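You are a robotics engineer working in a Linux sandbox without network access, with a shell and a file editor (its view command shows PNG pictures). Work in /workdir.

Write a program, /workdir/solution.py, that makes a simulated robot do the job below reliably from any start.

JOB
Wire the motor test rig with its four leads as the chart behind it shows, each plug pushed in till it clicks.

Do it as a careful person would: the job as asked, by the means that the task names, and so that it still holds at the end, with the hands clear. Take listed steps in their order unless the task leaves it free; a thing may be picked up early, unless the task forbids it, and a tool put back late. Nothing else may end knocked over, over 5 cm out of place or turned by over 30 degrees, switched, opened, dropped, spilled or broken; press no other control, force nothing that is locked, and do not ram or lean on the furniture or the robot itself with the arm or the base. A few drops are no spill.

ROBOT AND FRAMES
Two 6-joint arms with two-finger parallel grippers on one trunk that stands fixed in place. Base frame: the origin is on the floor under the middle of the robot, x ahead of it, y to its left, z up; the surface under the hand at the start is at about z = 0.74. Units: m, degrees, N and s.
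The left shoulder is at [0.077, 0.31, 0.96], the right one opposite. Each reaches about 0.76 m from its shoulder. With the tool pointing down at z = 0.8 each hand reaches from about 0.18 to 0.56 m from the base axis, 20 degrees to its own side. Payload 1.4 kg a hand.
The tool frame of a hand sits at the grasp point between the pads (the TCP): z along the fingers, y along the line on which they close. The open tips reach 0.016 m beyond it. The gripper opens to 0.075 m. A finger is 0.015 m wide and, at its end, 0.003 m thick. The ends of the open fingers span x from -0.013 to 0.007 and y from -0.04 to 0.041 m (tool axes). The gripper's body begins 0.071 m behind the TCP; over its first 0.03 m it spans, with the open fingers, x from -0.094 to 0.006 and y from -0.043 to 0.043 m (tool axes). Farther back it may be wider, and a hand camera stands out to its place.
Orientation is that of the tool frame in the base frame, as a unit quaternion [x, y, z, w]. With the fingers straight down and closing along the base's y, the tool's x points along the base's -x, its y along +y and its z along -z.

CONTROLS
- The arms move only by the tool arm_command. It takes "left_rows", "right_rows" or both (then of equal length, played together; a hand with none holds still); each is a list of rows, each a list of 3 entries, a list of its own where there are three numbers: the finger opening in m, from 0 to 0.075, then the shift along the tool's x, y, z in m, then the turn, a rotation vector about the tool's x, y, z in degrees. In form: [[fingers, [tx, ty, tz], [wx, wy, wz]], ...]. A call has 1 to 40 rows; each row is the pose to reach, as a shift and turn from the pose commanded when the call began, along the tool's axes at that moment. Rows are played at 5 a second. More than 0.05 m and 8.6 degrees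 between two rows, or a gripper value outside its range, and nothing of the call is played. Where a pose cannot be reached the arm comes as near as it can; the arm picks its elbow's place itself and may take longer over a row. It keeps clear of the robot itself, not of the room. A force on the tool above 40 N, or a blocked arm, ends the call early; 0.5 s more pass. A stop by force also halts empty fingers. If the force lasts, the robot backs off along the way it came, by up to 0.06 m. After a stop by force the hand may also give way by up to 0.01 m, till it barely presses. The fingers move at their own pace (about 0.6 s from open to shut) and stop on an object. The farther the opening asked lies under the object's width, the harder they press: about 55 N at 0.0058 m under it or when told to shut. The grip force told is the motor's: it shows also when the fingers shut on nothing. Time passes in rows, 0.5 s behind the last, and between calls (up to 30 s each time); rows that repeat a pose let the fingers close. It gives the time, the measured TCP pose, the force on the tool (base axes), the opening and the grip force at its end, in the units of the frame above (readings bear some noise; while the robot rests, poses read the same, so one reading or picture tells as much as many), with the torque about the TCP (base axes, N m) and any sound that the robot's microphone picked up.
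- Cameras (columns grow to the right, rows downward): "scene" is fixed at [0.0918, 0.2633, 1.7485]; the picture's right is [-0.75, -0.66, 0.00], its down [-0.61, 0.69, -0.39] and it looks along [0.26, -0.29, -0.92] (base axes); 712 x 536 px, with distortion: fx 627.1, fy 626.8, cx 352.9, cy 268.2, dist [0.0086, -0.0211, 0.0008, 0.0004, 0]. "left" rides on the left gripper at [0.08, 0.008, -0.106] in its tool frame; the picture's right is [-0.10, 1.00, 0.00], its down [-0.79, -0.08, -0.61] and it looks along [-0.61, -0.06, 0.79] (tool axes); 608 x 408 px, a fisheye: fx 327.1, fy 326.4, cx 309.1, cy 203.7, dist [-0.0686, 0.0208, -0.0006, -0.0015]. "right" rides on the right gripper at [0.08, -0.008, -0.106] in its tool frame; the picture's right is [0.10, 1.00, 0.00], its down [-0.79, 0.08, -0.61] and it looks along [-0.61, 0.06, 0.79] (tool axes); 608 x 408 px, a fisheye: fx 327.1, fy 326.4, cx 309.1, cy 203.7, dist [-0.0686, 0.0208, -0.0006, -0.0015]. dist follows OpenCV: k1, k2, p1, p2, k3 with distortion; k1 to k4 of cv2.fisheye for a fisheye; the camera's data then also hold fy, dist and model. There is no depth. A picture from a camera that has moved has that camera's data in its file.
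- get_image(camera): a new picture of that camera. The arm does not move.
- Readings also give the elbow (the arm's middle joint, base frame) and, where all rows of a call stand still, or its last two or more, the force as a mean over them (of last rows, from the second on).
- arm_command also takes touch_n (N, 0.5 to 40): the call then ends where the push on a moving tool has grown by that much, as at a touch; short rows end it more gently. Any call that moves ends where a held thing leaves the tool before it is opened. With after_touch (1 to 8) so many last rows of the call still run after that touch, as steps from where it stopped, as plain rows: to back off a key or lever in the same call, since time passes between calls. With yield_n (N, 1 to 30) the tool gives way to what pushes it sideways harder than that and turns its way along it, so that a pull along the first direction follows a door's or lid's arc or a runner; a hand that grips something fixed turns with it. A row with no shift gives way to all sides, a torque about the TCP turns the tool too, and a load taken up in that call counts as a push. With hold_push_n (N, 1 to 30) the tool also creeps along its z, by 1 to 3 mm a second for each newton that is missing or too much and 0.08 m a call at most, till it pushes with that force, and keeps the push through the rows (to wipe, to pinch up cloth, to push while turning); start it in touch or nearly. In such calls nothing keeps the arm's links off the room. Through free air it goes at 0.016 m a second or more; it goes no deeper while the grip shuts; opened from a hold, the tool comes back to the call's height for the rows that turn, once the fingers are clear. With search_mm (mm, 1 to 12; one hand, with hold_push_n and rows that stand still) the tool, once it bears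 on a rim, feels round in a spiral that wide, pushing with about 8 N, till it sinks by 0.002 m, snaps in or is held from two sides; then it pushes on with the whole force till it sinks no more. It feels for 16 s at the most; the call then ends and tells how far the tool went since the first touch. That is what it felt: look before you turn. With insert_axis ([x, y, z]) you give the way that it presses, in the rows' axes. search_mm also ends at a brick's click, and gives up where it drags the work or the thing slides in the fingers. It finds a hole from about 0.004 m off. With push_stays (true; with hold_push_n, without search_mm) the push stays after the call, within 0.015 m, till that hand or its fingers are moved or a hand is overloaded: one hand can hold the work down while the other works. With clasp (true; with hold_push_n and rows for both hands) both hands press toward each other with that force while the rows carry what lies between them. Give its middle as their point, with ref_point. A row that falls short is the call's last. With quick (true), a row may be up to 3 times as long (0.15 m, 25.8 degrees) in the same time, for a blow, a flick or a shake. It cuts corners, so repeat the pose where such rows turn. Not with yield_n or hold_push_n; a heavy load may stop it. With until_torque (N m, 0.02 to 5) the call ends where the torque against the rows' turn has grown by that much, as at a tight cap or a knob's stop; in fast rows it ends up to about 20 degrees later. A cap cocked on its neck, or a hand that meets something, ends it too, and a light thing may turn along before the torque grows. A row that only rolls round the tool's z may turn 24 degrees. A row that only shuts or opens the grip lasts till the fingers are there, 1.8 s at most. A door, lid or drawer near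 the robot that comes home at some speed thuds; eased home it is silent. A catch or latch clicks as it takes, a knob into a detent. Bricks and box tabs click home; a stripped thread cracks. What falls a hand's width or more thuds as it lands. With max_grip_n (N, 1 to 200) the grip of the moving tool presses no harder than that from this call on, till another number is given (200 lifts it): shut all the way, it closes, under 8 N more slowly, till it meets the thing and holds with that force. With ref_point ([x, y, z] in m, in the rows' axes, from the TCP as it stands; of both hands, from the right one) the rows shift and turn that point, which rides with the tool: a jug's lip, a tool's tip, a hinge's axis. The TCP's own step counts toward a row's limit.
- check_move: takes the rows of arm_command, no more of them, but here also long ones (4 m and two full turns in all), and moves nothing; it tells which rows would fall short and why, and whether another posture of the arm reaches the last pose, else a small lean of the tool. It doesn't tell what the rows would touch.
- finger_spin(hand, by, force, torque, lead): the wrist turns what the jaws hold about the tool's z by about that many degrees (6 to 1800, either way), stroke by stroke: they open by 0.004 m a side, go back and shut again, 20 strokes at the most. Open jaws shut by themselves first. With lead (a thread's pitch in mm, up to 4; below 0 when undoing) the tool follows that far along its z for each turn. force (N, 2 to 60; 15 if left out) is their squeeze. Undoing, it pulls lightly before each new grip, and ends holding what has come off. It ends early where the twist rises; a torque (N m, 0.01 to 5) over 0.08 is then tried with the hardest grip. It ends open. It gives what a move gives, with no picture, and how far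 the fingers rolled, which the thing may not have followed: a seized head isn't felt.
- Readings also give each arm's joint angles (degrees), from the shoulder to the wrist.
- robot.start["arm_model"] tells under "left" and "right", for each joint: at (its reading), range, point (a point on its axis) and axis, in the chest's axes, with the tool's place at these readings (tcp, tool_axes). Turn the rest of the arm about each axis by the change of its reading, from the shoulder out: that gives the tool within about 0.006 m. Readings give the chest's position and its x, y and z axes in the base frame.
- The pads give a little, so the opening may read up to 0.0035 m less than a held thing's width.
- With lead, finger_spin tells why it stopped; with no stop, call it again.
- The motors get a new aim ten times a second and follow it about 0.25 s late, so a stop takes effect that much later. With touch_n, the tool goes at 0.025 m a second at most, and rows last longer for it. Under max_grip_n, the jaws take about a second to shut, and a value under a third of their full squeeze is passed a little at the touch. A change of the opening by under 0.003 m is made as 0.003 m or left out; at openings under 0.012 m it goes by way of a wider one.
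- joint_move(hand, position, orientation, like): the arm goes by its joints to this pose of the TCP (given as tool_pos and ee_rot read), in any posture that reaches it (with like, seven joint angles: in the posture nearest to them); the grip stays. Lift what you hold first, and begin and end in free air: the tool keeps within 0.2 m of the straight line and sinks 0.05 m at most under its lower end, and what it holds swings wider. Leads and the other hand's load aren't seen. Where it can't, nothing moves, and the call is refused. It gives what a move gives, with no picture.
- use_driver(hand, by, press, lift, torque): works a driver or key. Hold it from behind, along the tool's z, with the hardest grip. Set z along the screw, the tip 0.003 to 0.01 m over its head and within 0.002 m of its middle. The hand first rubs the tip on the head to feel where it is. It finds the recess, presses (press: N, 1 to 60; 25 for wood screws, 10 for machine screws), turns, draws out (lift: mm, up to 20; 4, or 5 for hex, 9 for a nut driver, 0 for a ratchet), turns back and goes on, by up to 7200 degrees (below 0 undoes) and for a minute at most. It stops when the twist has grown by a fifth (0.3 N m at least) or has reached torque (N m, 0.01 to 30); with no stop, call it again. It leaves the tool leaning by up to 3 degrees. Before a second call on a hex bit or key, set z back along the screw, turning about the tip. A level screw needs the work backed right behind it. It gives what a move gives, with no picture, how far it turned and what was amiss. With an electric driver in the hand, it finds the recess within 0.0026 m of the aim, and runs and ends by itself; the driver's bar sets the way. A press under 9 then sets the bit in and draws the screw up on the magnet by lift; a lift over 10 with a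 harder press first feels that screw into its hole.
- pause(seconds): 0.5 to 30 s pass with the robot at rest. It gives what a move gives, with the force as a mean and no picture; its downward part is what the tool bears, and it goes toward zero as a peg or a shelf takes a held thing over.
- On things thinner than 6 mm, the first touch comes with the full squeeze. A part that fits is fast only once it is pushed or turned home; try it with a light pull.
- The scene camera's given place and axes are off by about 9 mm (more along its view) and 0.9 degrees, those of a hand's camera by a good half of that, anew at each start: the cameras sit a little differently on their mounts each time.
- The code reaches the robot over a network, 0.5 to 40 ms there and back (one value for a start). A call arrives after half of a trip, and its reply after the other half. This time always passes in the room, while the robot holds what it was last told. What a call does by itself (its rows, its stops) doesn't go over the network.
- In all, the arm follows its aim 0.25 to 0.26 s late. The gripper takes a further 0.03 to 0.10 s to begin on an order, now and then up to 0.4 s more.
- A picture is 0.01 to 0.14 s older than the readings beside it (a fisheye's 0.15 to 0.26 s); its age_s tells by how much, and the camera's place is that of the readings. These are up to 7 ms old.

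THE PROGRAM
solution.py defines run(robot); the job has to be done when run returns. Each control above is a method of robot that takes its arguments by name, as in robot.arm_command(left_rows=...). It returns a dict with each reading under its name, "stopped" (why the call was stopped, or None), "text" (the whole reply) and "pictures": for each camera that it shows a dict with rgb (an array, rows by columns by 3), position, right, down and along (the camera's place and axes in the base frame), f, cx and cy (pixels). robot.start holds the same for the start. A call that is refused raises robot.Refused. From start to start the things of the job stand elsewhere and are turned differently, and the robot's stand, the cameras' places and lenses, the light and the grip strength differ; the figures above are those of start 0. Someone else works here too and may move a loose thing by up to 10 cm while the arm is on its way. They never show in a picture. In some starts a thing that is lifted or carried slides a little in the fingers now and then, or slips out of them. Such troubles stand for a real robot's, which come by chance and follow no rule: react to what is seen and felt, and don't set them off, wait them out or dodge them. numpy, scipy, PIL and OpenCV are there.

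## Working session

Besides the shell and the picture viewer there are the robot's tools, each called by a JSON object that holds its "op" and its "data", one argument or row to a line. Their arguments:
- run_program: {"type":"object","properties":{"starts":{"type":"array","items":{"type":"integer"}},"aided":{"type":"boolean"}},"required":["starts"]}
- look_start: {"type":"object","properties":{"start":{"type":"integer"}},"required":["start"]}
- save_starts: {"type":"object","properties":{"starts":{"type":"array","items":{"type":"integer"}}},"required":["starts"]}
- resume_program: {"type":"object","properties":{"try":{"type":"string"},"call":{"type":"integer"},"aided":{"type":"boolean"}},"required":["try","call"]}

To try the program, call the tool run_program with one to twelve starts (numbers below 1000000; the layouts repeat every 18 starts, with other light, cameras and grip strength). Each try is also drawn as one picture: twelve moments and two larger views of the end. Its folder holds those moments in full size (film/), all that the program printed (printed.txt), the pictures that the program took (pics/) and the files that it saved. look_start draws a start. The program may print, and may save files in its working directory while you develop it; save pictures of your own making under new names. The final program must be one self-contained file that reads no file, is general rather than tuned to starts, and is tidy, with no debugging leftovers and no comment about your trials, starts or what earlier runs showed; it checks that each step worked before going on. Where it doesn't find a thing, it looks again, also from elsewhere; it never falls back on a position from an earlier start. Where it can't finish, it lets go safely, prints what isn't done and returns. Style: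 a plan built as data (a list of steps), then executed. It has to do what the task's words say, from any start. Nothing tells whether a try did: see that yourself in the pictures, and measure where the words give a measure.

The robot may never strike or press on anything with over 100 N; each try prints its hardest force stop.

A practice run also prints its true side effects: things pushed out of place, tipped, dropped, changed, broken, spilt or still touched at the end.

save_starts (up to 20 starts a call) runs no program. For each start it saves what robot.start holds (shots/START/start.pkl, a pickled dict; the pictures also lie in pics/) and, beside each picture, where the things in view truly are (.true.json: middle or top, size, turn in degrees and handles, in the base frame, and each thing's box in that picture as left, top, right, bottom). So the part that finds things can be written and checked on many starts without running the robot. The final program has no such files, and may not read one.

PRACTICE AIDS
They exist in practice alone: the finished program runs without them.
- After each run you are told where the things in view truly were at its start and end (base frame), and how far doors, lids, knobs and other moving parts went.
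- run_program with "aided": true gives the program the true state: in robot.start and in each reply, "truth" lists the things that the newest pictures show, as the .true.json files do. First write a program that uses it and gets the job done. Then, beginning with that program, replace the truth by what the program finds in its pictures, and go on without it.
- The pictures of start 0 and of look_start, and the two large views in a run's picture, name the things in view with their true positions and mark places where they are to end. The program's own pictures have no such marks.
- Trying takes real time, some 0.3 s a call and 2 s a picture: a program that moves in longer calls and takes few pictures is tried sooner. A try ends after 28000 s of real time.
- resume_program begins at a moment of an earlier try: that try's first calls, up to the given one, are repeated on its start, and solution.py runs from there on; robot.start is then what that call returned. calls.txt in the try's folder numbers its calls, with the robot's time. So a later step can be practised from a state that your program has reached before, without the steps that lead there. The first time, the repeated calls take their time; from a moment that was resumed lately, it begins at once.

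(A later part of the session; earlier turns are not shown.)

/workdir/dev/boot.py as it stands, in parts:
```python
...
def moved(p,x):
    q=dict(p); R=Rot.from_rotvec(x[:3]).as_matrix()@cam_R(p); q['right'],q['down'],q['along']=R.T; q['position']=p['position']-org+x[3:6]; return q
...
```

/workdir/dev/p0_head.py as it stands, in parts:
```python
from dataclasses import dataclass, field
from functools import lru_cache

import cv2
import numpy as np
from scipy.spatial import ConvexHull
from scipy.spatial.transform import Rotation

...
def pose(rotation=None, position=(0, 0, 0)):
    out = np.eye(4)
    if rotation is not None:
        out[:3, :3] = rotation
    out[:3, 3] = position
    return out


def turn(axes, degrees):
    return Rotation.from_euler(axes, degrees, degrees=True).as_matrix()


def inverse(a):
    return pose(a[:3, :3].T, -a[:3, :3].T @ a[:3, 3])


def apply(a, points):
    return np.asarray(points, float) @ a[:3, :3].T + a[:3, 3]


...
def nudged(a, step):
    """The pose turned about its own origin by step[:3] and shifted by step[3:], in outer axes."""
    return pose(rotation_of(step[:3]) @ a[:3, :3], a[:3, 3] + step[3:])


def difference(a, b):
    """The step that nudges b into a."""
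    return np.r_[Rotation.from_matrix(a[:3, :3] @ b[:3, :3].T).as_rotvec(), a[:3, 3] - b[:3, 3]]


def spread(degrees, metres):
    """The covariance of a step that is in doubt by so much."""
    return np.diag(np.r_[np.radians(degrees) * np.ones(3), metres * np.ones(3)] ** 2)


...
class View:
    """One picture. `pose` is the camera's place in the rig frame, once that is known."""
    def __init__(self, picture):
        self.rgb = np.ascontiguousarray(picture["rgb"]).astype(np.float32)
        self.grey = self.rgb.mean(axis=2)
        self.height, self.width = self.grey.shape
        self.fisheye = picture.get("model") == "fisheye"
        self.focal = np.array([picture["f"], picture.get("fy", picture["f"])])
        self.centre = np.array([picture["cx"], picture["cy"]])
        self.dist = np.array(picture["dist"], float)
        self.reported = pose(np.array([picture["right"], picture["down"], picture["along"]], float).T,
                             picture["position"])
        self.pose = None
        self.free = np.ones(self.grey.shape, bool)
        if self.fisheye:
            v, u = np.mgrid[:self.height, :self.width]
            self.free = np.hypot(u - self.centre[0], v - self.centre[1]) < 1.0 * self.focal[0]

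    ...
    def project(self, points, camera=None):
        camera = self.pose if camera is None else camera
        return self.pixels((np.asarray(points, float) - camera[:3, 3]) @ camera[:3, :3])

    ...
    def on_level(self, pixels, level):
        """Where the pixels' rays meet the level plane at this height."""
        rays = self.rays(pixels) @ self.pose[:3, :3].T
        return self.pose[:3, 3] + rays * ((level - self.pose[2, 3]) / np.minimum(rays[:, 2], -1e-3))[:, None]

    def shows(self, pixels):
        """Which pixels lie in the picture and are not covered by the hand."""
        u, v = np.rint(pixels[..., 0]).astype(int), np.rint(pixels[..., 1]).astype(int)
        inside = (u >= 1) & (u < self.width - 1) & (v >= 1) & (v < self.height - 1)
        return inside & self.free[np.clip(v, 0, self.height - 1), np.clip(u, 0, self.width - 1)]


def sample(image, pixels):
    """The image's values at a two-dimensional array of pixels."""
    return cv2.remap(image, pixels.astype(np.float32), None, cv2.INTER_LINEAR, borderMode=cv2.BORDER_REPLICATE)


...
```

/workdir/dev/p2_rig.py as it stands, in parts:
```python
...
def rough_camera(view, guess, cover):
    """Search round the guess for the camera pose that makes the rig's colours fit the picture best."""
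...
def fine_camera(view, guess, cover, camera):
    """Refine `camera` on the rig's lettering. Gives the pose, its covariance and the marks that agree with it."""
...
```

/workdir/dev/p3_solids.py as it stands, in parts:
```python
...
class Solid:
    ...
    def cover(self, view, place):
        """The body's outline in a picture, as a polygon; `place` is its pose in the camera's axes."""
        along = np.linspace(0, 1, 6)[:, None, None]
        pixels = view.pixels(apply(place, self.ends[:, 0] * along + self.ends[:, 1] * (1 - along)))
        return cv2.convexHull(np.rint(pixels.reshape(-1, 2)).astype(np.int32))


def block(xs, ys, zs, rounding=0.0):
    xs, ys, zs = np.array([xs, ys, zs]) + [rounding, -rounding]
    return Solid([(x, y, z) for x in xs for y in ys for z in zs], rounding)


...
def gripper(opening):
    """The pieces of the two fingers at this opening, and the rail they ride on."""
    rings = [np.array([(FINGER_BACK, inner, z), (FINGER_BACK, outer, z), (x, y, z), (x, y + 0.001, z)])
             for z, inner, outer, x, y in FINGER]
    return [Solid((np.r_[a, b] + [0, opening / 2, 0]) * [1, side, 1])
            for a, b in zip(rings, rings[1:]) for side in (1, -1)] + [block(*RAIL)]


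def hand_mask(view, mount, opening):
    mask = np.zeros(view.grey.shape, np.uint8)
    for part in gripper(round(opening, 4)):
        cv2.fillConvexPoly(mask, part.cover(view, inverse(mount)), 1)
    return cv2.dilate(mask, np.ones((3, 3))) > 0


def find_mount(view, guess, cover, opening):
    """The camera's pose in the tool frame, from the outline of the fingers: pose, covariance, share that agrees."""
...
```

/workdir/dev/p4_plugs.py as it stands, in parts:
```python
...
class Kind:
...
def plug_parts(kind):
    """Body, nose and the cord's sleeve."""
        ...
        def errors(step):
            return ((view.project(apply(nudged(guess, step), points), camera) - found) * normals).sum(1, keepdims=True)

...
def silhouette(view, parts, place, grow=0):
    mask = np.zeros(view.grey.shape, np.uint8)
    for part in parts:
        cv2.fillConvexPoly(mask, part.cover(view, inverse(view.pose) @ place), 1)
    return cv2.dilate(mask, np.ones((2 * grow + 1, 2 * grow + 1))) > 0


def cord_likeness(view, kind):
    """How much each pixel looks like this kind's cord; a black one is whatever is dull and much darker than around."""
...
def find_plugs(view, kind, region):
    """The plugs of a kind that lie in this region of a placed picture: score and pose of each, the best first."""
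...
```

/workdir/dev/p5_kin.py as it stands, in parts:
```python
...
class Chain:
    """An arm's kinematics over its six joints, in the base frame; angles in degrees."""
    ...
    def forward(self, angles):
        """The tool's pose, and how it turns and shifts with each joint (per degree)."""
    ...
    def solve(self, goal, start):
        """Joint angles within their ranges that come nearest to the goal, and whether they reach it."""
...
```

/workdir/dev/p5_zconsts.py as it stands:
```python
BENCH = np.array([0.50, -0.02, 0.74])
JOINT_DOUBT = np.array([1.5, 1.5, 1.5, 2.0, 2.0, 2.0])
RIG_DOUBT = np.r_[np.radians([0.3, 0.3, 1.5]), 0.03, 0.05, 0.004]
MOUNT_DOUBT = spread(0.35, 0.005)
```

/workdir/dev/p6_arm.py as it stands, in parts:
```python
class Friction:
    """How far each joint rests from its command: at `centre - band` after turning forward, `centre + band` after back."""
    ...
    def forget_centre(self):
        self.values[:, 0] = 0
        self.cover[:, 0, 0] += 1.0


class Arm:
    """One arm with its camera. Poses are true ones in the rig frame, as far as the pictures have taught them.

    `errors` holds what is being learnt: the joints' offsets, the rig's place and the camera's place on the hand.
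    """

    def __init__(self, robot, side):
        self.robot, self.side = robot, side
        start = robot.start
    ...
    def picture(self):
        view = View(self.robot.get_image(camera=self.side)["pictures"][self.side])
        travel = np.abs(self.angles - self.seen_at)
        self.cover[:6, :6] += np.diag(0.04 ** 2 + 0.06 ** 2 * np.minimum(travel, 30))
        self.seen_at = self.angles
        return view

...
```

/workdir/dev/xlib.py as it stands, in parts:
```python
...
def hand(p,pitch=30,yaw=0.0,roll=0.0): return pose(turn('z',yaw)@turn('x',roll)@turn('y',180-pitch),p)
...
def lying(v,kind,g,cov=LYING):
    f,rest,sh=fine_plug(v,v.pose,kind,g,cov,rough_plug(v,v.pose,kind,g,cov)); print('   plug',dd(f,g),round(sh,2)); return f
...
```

View /workdir/view/a.png

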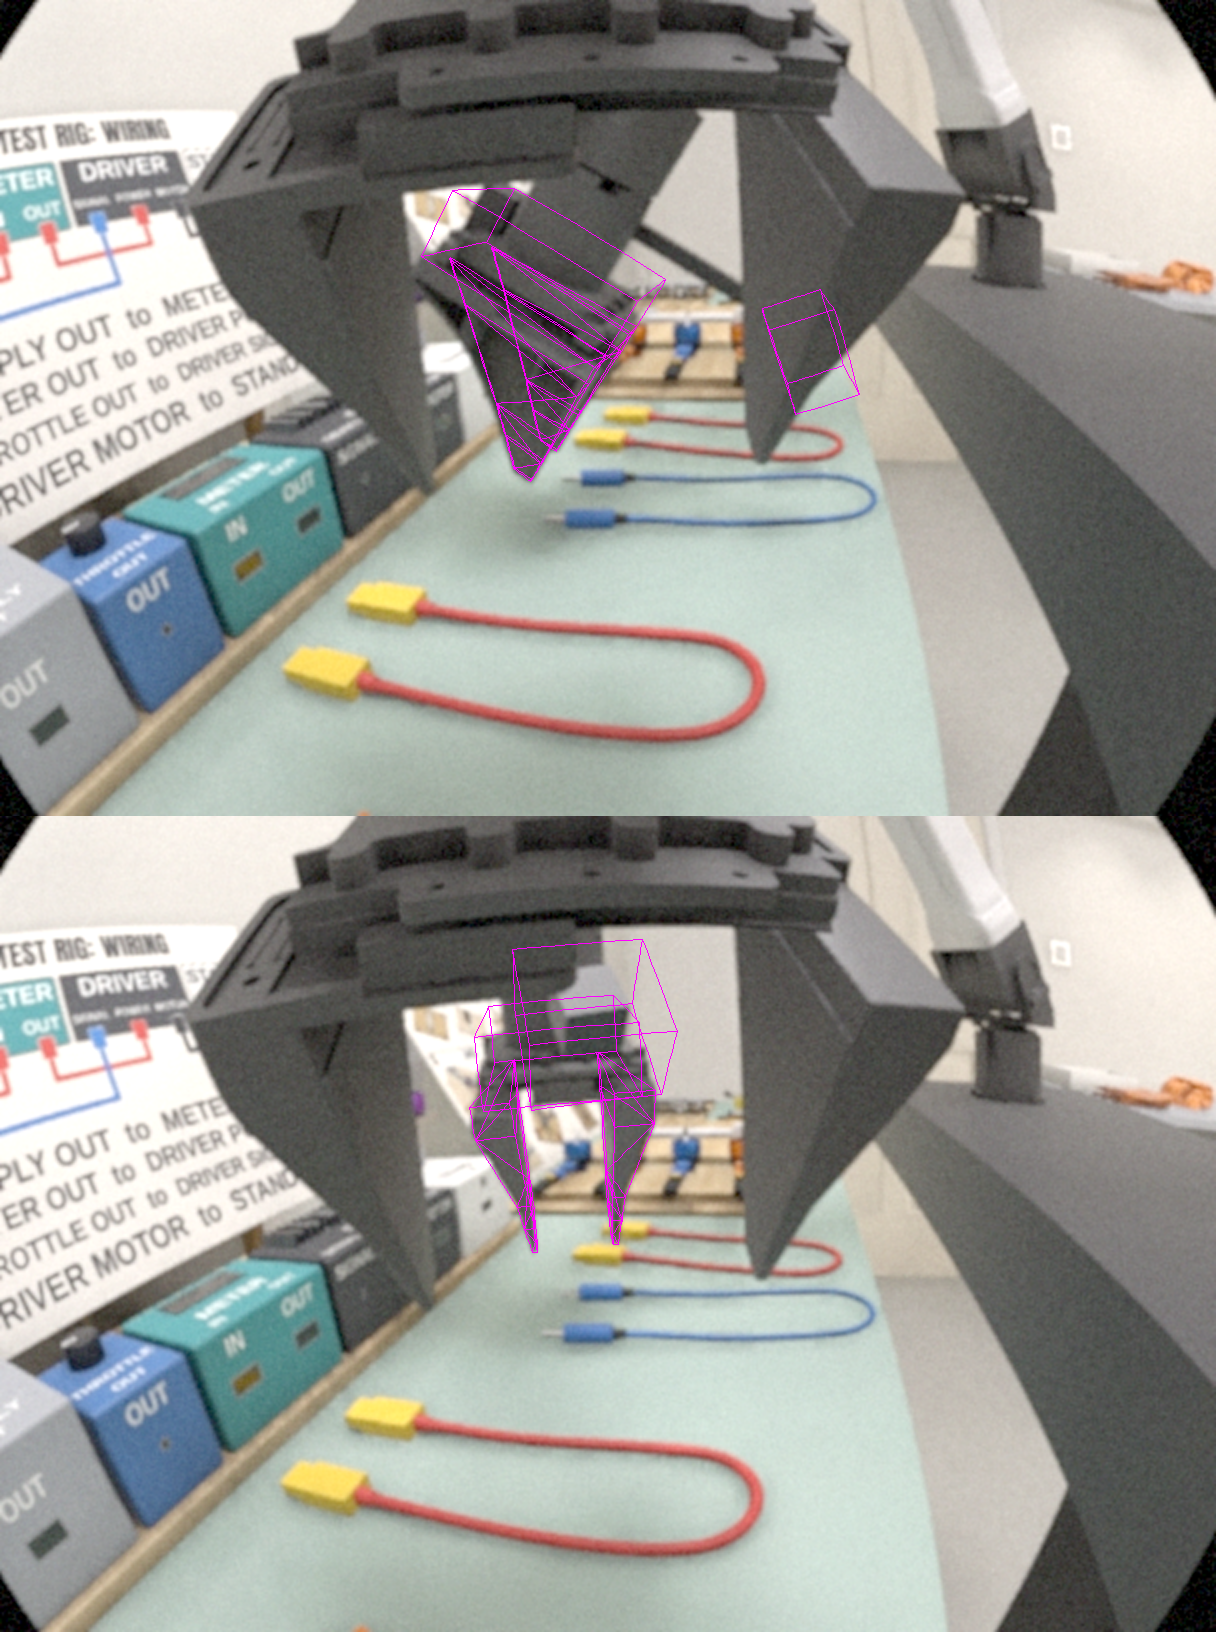

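```bash
cd /workdir/dev; cp p6_arm.py old/p6_a.py; cp xlib.py old/xlib_a.py; python - <<'E'
s=open('p0_head.py').read()
s=s.replace('''from functools import lru_cache
''','''from functools import lru_cache
from itertools import product
''').replace('''from scipy.spatial import ConvexHull
''','''from scipy.optimize import linear_sum_assignment
from scipy.sparse import csr_matrix
from scipy.sparse.csgraph import dijkstra
from scipy.spatial import ConvexHull
''').replace('''def inverse(a):''','''def shifted(a, x=0.0, y=0.0, z=0.0):
    return pose(a[:3, :3], a[:3, 3] + (x, y, z))


def hand_pose(position, pitch, heading=0.0):
    """The tool with its fingers down, leaning forward by `pitch` and then turned left by `heading`."""
    return pose(turn("yz", (180 - pitch, heading)), position)


def heading_of(a):
    return np.degrees(np.arctan2(a[1, 0], a[0, 0]))


def inverse(a):''').replace('''def spread(degrees''','''def distance(a, b):
    return np.linalg.norm(a[:3, 3] - b[:3, 3])


def spread(degrees''')
open('p0_head.py','w').write(s)

s=open('p6_arm.py').read()
a=s.index('class Arm:')
s=s[:a]+'''class Setback(Exception):
    """Something didn't go as planned; the step is begun again from a new look."""


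class Arm:
    """One arm with its camera. Poses are true ones in the rig frame, as far as the pictures have taught them.

    `errors` holds what is being learnt: the joints' offsets, the rig's place and the camera's place on the hand.
    """

    def __init__(self, robot, side):
        self.robot, self.side, self.outward = robot, side, 1 if side == "left" else -1
        start = robot.start
        self.chain = Chain(start["arm_model"][side], pose(np.array(start["chest axes"]).T, start["chest position"]))
        self.heard = ""
        self.read(start)
        self.command, self.grip, self.seen_at = self.angles, min(self.opening, 0.075), self.angles
        self.friction = Friction()
        view = View(start["pictures"][side])
        self.nominal_mount = inverse(self.chain.forward(self.angles)[0]) @ view.reported
        self.errors, self.cover = np.zeros(18), np.diag(DOUBTS ** 2)
        self.find_fingers(view)

    def read(self, reply):
        tool = pose(Rotation.from_quat(reply[self.side + "_ee_rot"]).as_matrix(), reply[self.side + "_tool_pos"])
        self.angles = self.chain.solve(tool, np.array(reply[self.side + "_joint angles"])[self.chain.moving])[0]
        self.opening = reply[self.side + "_opening"]
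        self.heard += str(reply.get("heard") or "")

    # ---- where things are

    def rig(self, errors):
        return nudged(pose(None, BENCH), errors[6:12])

    def tool_for(self, errors):
        return inverse(self.rig(errors)) @ self.chain.forward(self.angles + errors[:6])[0]

    def mount_for(self, errors):
        return nudged(self.nominal_mount, errors[12:])

    def camera_for(self, errors):
        return self.tool_for(errors) @ self.mount_for(errors)

    @property
    def tool(self):
        return self.tool_for(self.errors)

    @property
    def mount(self):
        return self.mount_for(self.errors)

    def angles_for(self, goal, near):
        return self.chain.solve(self.rig(self.errors) @ goal, near + self.errors[:6])[0] - self.errors[:6]

    def strain(self, goal):
        """How awkward a pose is for this arm: 0 with room to spare in every joint, 1 or more where it is out of reach."""
        angles, reached = self.chain.solve(self.rig(self.errors) @ goal, EASY_POSTURE * [self.outward, 1, 1, 1, 1, 1])
        room = np.minimum(angles - self.chain.limits[:, 0], self.chain.limits[:, 1] - angles)
        return float(np.exp(1 - room / JOINT_MARGINS).max()) if reached else np.inf

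    # ---- looking

    def learn(self, predict, measure):
        """Correct the errors by a pose that `measure(guess, covariance)` finds; it gives None where it finds none."""
        guess = predict(self.errors)
        slopes = np.array([difference(predict(self.errors + probe), guess) / 1e-4 for probe in 1e-4 * np.eye(18)]).T
        before = slopes @ self.cover @ slopes.T
        found = measure(guess, before)
        if found is None:
            return False
        gain = self.cover @ slopes.T @ np.linalg.inv(before)
        self.errors = self.errors + gain @ difference(found[0], guess)
        for _ in range(2):
            self.errors += gain @ difference(found[0], predict(self.errors))
        self.cover = self.cover - gain @ (before - found[1]) @ gain.T
        return True

    def find_fingers(self, view):
        def measure(guess, cover):
            mount, rest, share = find_mount(view, guess, cover, self.opening)
            return (mount, rest) if share > 0.45 else None
        return self.learn(self.mount_for, measure)

    def find_rig(self, view):
        def measure(guess, cover):
            if np.trace(cover[3:, 3:]) < 0.015 ** 2:
                camera, rest, view.marks = fine_camera(view, guess, cover, guess)
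            if len(view.marks) < 5:
                camera, rest, view.marks = fine_camera(view, guess, cover, rough_camera(view, guess, cover))
            return (camera, rest) if len(view.marks) >= 3 else None
        return self.learn(self.camera_for, measure)

    def look(self, fingers=False):
        """Take a picture and work out where it was taken from."""
        view = View(self.robot.get_image(camera=self.side)["pictures"][self.side])
        self.cover[:6, :6] += np.diag(0.04 ** 2 + 0.06 ** 2 * np.minimum(np.abs(self.angles - self.seen_at), 30))
        self.seen_at = self.angles
        if fingers:
            self.find_fingers(view)
        view.free &= ~hand_mask(view, self.mount, self.opening)
        self.find_rig(view)
        view.pose = self.camera_for(self.errors)
        return view

    def forget_rig(self):
        self.errors[:12] = 0
        self.cover[:12, :], self.cover[:, :12] = 0, 0
        self.cover[:12, :12] = np.diag(DOUBTS[:12] ** 2)

    # ---- moving

    def send(self, commands):
        """Play joint commands as rows, cut short enough for the robot. Tells whether they ran to their end."""
        steps = []
        for last, command in zip([self.command] + commands, commands):
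            step = difference(self.chain.forward(command)[0], self.chain.forward(last)[0])
            count = int(max(np.linalg.norm(step[3:]) / 0.044, np.degrees(np.linalg.norm(step[:3])) / 7.6)) + 1
            steps += list(np.linspace(last, command, count + 1)[1:])
        for first in range(0, len(steps), 40):
            origin = inverse(self.chain.forward(self.command)[0])
            shifts = [origin @ self.chain.forward(step)[0] for step in steps[first:first + 40]]
            rows = [[self.grip, shift[:3, 3].tolist(), Rotation.from_matrix(shift[:3, :3]).as_rotvec(degrees=True).tolist()]
                    for shift in shifts]
            reply = self.robot.arm_command(**{self.side + "_rows": rows})
            self.read(reply)
            if reply["stopped"]:
                self.command = self.angles
                self.friction.forget_centre()
                return False
            self.command = steps[first:first + 40][-1]
        return True

    def play(self, track, rest=3, daring=1.0, free=True):
        """Take the joints along this track, with the command leading them as their friction asks."""
        start = self.angles
        lead, ways, turned_at, commands = self.command - start, np.zeros(6), start, []
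        for before, after in zip([start] + track, track):
            new_ways = np.where(np.abs(after - before) > 0.02, np.sign(after - before), ways)
            turned_at, ways = np.where(new_ways != ways, before, turned_at), new_ways
            wanted = self.friction.lead(ways)
            lead = np.where(ways != 0, wanted - (1 - daring) * np.clip(wanted - lead, -2, 2) / 2, lead)
            commands.append(after + lead)
        if not self.send(commands + commands[-1:] * rest):
            raise Setback(f"the {self.side} arm was stopped")
        if free:
            self.friction.learn(np.abs(self.angles - start), ways, self.command - self.angles,
                                ways * (self.angles - turned_at) > 0.1)

    def follow(self, goals, pace=0.03, **manner):
        """Move straight through these poses at `pace` metres a row."""
        track, here = [self.angles], self.tool
        for goal in goals:
            step = difference(goal, here)
            count = int(max(np.linalg.norm(step[3:]) / pace, np.degrees(np.linalg.norm(step[:3])) / 6)) + 1
            for part in np.arange(1, count + 1) / count:
                track.append(self.angles_for(nudged(here, part * step), track[-1]))
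            here = goal
        self.play(track[1:], **manner)

    def travel(self, goal, level, pace=0.03):
        """Rise to this level, cross over and come down to the goal."""
        up, over = (shifted(place, z=max(0, level - place[2, 3])) for place in (self.tool, goal))
        self.follow([up, up, over, over, goal], pace)
        if distance(self.tool, goal) > 0.03:
            raise Setback(f"the {self.side} hand didn't get where it was sent")

    def settle(self, goal, within):
        """Top up a move till the hand rests at the goal."""
        for _ in range(3):
            if distance(self.tool, goal) > within:
                self.follow([goal], rest=2, daring=0.85)

    def dab(self, goal, free=False):
        """Draw back and creep forward to the goal, every joint arriving from one side so that it comes to rest exactly."""
        end = self.angles_for(goal, self.angles)
        begin = self.angles_for(shifted(goal, x=-0.012), end)
        run_up = np.where(end >= begin, 1, -1) * np.maximum(0, 0.5 - np.abs(end - begin) / 2)
        clear = self.angles_for(shifted(self.tool, x=-0.006), self.angles)
        creep = [begin + (end - begin) * part - run_up * max(0, 1 - 2 * part) for part in np.linspace(0, 1, 9)]
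        self.play([clear, clear, creep[0]] + creep, rest=1, free=free)

    def pressing(self, goal, point, force):
        """The command under which the soft joints rest at the goal while `point` (tool axes) presses on the rig."""
        angles = self.angles_for(goal, self.angles)
        ways = np.clip((self.angles_for(shifted(goal, x=0.002), angles) - angles) / 0.05, -1, 1)
        tool, slopes = self.chain.forward(angles + self.errors[:6])
        push = force * self.rig(self.errors)[:3, 0]
        torques = np.degrees(slopes).T @ np.r_[np.cross(tool[:3, :3] @ point, push), push]
        return angles + self.friction.lead(ways) + torques / STIFFNESS

    def push(self, goal, point, force):
        """Press toward the rig with this force for a moment, and ease off again."""
        light, firm = self.pressing(goal, point, 1.0), self.pressing(goal, point, force)
        self.send(list(np.linspace(light, firm, int(force / 5) + 2)) + [firm, firm, light, light])

    def fingers(self, opening):
        self.grip = opening
        self.send([self.command] * 4)


'''
open('p6_arm.py','w').write(s)
open('p5_zconsts.py','w').write('''# Where the rig is first looked for, and how far off joints (degrees), rig and camera mount (radians, metres) may be.
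BENCH = np.array([0.50, -0.02, 0.74])
DOUBTS = np.r_[1.5, 1.5, 1.5, 2.0, 2.0, 2.0, np.radians([0.3, 0.3, 1.5]), 0.03, 0.05, 0.004,
               np.radians([0.35, 0.35, 0.35]), 0.005, 0.005, 0.005]
STIFFNESS = np.radians([80, 80, 80, 10, 10, 10])  # N m a degree
EASY_POSTURE = np.array([-20.0, 35, 100, 30, 90, 0])
JOINT_MARGINS = np.array([4, 4, 16, 3, 4, 3])


''')
s=open('p0_head.py').read()
s=s.replace("        self.pose = None\n","        self.pose, self.marks = None, []\n")
open('p0_head.py','w').write(s)
E
cat > p7_table.py <<'E'
# ---------------------------------------------------------------- the table

CELL = 0.002
CORNER = np.array([-0.34, -0.34])
GRID = CORNER + CELL * np.stack(np.mgrid[:170, :340], axis=-1)

# What the hand keeps clear of, as ranges of x, y and z: the rig, its base, and whatever stands to the right of it.
FIXTURES = [((0.0, 0.2), (right, left), (0, top)) for left, right, top, _, _ in MODULES] + [
    ((-0.006, 0.2), (-0.262, 0.262), (0, 0.012)), ((0.025, 0.2), (-0.262, 0.262), (0, 0.13)),
    ((-0.24, 0.1), (-0.6, -0.308), (0, 0.02)), ((-0.24, 0.1), (-0.6, -0.318), (0, 0.062))]


def socket_pose(socket):
    return pose(None, (0, SOCKETS[socket], SOCKET_HEIGHT))


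def cells(points):
    index = np.clip(np.rint((points[..., :2] - CORNER) / CELL).astype(int), 0, np.array(GRID.shape[:2]) - 1)
    return index[..., 0], index[..., 1]


def clearances(blocked):
    """For each cell, how far away the nearest blocked one is."""
    return CELL * np.minimum(cv2.distanceTransform((~blocked).astype(np.uint8), cv2.DIST_L2, 5), 50)


@dataclass(eq=False)
class Plug:
    """A plug that isn't in a socket yet. It is `fresh` if it has been seen since the last thing was moved."""
    kind: Kind
    lead: str
    pose: np.ndarray = None
    fresh: bool = False

    def footprint(self):
        local = apply(inverse(self.pose), np.dstack([GRID, np.zeros(GRID.shape[:2])]))
        nose = (local[..., 0] > 0) & (local[..., 0] < self.kind.nose[0]) & (np.abs(local[..., 1]) < self.kind.nose[1] / 2)
        return nose | (np.abs(local[..., 0] + self.kind.body[0] / 2) < self.kind.body[0] / 2) & (
            np.abs(local[..., 1]) < self.kind.body[1] / 2)


class Table:
    """What is known of the loose plugs, the cords and the sockets that have been filled."""

    def __init__(self, leads):
        self.plugs = [Plug(kind, lead) for lead, kind in leads.items() for _ in range(2)]
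        self.seated = {}
        self.cords = {kind: np.zeros(GRID.shape[:2], bool) for kind in KINDS}

    def disturbed(self):
        for plug in self.plugs:
            plug.fresh = False

    def take_in(self, view):
        """Bring plugs and cords up to date from a picture taken from above."""
        floor = view.on_level(np.mgrid[:view.width, :view.height].T, 0.005).reshape(view.height, view.width, 3)
        region = (view.free & (floor[..., 0] < -0.008) & (floor[..., 0] > -0.33) & (np.abs(floor[..., 1]) < 0.31)
                  & (np.abs(floor[..., 1] - view.pose[1, 3]) < 0.25))
        for socket, kind in self.seated.items():
            region &= ~silhouette(view, plug_parts(kind), socket_pose(socket), 3)
        inner = cv2.erode(region.astype(np.uint8), np.ones((7, 7))) > 0
        bodies = np.zeros(region.shape, bool)
        for kind in KINDS:
            known = [plug for plug in self.plugs if plug.kind is kind]
            found = [place for _, place in find_plugs(view, kind, region)] if known else []
            self.match(known, [place for place in found if shows_whole(view, inner, kind, place)],
                       lambda place: shows_whole(view, inner, kind, place))
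            for place in found:
                bodies |= silhouette(view, plug_parts(kind)[0 if kind.round else 2:], place, 2)
        pixels = view.project(np.dstack([GRID, np.full(GRID.shape[:2], 0.003)]))
        seen = view.shows(pixels) & (sample(region.astype(np.float32), pixels) > 0.9)
        for kind in KINDS:
            self.cords[kind][seen] = sample(cord_likeness(view, kind) * ~bodies, pixels)[seen] > 0.4

    @staticmethod
    def match(known, found, in_sight):
        """Give each pose that was found to the plug that it most likely belongs to."""
        def cost(plug, place):
            if plug.pose is None:
                return 0.02 ** 2
            gap = distance(plug.pose, place)
            return gap ** 2 + (0 if gap < 0.02 or in_sight(plug.pose) else 0.1 ** 2)

        costs = np.array([[cost(plug, place) for place in found] for plug in known]).reshape(len(known), len(found))
        for row, column in zip(*linear_sum_assignment(costs)):
            known[row].pose, known[row].fresh = found[column], True

    def pair_up(self, kind):
        """Sort the four plugs of two leads of one colour into pairs by following their cords; the left pair first."""
        plugs = [plug for plug in self.plugs if plug.kind is kind]
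        toll = np.where(self.cords[kind], 0.01, 1.0)
        index = np.arange(toll.size).reshape(toll.shape)
        a, b = np.r_[index[1:].ravel(), index[:, 1:].ravel()], np.r_[index[:-1].ravel(), index[:, :-1].ravel()]
        tails = [index[cells(apply(plug.pose, (-0.04, 0, 0)))] for plug in plugs]
        graph = csr_matrix((np.minimum(toll.flat[a], toll.flat[b]), (a, b)), shape=(toll.size, toll.size))
        gaps = dijkstra(graph, directed=False, indices=tails)[:, tails]
        pairs = min((((0, 1), (2, 3)), ((0, 2), (1, 3)), ((0, 3), (1, 2))), key=lambda two: gaps[two[0]] + gaps[two[1]])
        return sorted(([plugs[i] for i in pair] for pair in pairs), key=lambda pair: -sum(p.pose[1, 3] for p in pair))


def shows_whole(view, region, kind, place):
    """Whether both ends of a plug's body lie in this region of the picture."""
    pixels = view.project(apply(place, [[(0, 0, 0), (-kind.body[0], 0, 0)]]))
    return bool((view.shows(pixels) & (sample(region.astype(np.float32), pixels) > 0.5)).all())


E
cat > p8_grasps.py <<'E'
# ---------------------------------------------------------------- choosing how to take a plug

@dataclass(frozen=True)
class Hold:
    """A way to take a lying plug: the hand's lean, its place along the plug, and whether it faces the cord."""
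    pitch: float
    along: float
    price: float
    backward: bool = False

    @property
    def on_body(self):
        return self.along > -0.03

    def width(self, kind):
        return kind.body[1] if self.on_body else 0.008

    def tool(self, kind, aside=0.0):
        """The tool in the plug's frame, with the fingertips just off the table."""
        lean = np.radians(self.pitch)
        height = 0.0014 + FINGER[0][0] * np.cos(lean) + FINGER_BACK * np.sin(lean) - kind.body[2] / 2
        return hand_pose((self.along, aside, height), self.pitch, 180 * self.backward)


PLUGGING_HOLDS = [Hold(38, -0.0238, 0.0), Hold(44, -0.0245, 0.05), Hold(32, -0.0228, 0.08)]
CARRYING_HOLDS = [Hold(25, -0.020, 0.0), Hold(0, -0.015, 0.02), Hold(0, -0.013, 0.06, True),
                  Hold(25, -0.044, 0.15), Hold(0, -0.043, 0.15), Hold(0, -0.038, 0.2, True)]
# How much wider than the plug the fingers open, and how far off its middle they come down.
STRADDLES = [(0.020, 0), (0.013, 0), (0.008, 0), (0.014, 0.0035), (0.014, -0.0035)]
CAMERA_HOUSING = ((0.062, 0.108), (-0.026, 0.026), (-0.135, -0.092))
DETOUR = 0.35


@dataclass
class Grasp:
    plug: Plug
    arm: Arm
    hold: Hold
    aside: float
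    opening: float
    cost: float
    target: np.ndarray = None  # where the plug is to be laid down; None if it goes straight into its socket

    def tool(self, place):
        return place @ self.hold.tool(self.plug.kind, self.aside)


@lru_cache(None)
def hand_points(opening):
    """Points along the edges of the fingers, their rail and the camera, in tool axes."""
    ends = np.concatenate([part.ends for part in gripper(opening) + [block(*CAMERA_HOUSING)]])
    return np.concatenate([np.linspace(a, b, 7) for a, b in ends])


def risk(clearance):
    return np.exp(-clearance / 0.002)


class Surroundings:
    """How much room there is round one plug: to the other plugs, to the cords and to all that stands higher."""

    def __init__(self, table, plug):
        self.kind = plug.kind
        others = [other.footprint() for other in table.plugs if other is not plug and other.pose is not None]
        self.plugs = clearances(np.any(others + [np.zeros(GRID.shape[:2], bool)], axis=0))
        self.cords = clearances(np.any(list(table.cords.values()), axis=0))
        self.boxes = np.array(FIXTURES + [((-0.055, 0), (SOCKETS[socket] - kind.body[1] / 2, SOCKETS[socket] + kind.body[1] / 2),
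                                           (0, SOCKET_HEIGHT + 0.006)) for socket, kind in table.seated.items()])

    def headroom(self, points):
        outside = np.maximum(self.boxes[..., 0] - points[:, None], points[:, None] - self.boxes[..., 1])
        return outside[..., :2].max(-1).clip(outside[..., 2] * (points[:, None, 2] > 0.005) - (points[:, None, 2] <= 0.005)).min()

    def grasp_risk(self, place, hold, extra, aside):
        """The risk of fingers that come down like this hitting something, or of a cord getting between them."""
        tool = place @ hold.tool(self.kind, aside)
        points = apply(tool, hand_points(round(hold.width(self.kind) + extra, 4)))
        low = points[points[:, 2] < 0.012]
        local = apply(inverse(place), low)
        inside = 0.006 if hold.on_body else 0.009
        swept = [apply(place, local * (1, part, 1))[np.abs(local[:, 1] * part) > inside] for part in (1, 0.75, 0.5)]
        cords = self.cords[cells(np.concatenate(swept))].min(initial=1.0)
        return (risk(extra / 2 - abs(aside)) + risk(self.plugs[cells(low)].min()) + 0.6 * risk(cords)
                + 2 * risk(self.headroom(points) - 0.001))

    def best_straddle(self, place, hold):
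        cost, extra, aside = min((self.grasp_risk(place, hold, *straddle), *straddle) for straddle in STRADDLES)
        return cost + hold.price, hold.width(self.kind) + extra, aside

    def spots(self):
        """Poses for laying the plug down, with how crowded each is."""
        patch = np.array([(x, y, 0) for x in np.arange(-0.036, 0.013, 0.004) for y in np.arange(-0.02, 0.021, 0.004)])
        for x, y, heading in product(np.arange(-0.24, -0.05, 0.015), np.arange(-0.26, 0.245, 0.015), range(-90, 91, 30)):
            place = lying(self.kind, x, y, heading)
            index = cells(apply(place, patch))
            yield place, risk(self.plugs[index].min()) + (risk(self.cords[index]).mean() ** 0.5)


def plugging_grasps(arms, around, plug, place, socket):
    """The ways to take a plug that lies at `place` such that the same arm can put it into the socket."""
    for hold in PLUGGING_HOLDS:
        cost, opening, aside = around.best_straddle(place, hold)
        for arm in arms:
            strains = [arm.strain(where @ hold.tool(plug.kind)) for where in (place, socket_pose(socket))]
            if max(strains) < 1:
                yield Grasp(plug, arm, hold, aside, opening, cost + sum(strains) + 0.3 * distance(place, socket_pose(socket)))


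def carrying_grasps(arms, around, plug, socket):
    """The ways to take a plug and lay it where it can be taken for its socket."""
    takes = []
    for hold in CARRYING_HOLDS:
        cost, opening, aside = around.best_straddle(plug.pose, hold)
        takes += [Grasp(plug, arm, hold, aside, opening, cost + strain) for arm in arms
                  if (strain := arm.strain(plug.pose @ hold.tool(plug.kind))) < 1]
    takes.sort(key=lambda take: take.cost)
    able = [arm for arm in arms if arm.strain(socket_pose(socket) @ PLUGGING_HOLDS[1].tool(plug.kind)) < 1]
    spots = [(crowd + 0.8 * distance(place, plug.pose) + 0.6 * distance(place, socket_pose(socket))
              + 0.001 * abs(heading_of(place)), place) for place, crowd in around.spots()]
    spots.sort(key=lambda spot: spot[0])
    for take in takes[:4]:
        for cost, place in spots[:600:3]:
            onward = min((arm.strain(place @ PLUGGING_HOLDS[0].tool(plug.kind)) for arm in able), default=np.inf)
            if onward < 0.15 and take.arm.strain(take.tool(place)) < 0.3 and (
                    around.best_straddle(place, PLUGGING_HOLDS[0])[0] < 0.7):
                yield replace(take, cost=take.cost + DETOUR + cost, target=place)
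                break


def choose_grasp(arms, table, plugs, socket, failed):
    """The best way to bring one of these plugs to the socket, or at least nearer to it."""
    def price(grasp):
        return grasp.cost + 0.3 * failed.count((grasp.plug, grasp.hold))

    rooms = {plug: Surroundings(table, plug) for plug in plugs}
    grasps = [grasp for plug in plugs for grasp in plugging_grasps(arms, rooms[plug], plug, plug.pose, socket)]
    if min(map(price, grasps), default=np.inf) > DETOUR + 0.15:
        grasps += [grasp for plug in plugs for grasp in carrying_grasps(arms, rooms[plug], plug, socket)]
    return min(grasps, key=price, default=None)


E
sed -i 's/from dataclasses import dataclass, field/from dataclasses import dataclass, replace/' p0_head.py
```

```text
(no output)
```

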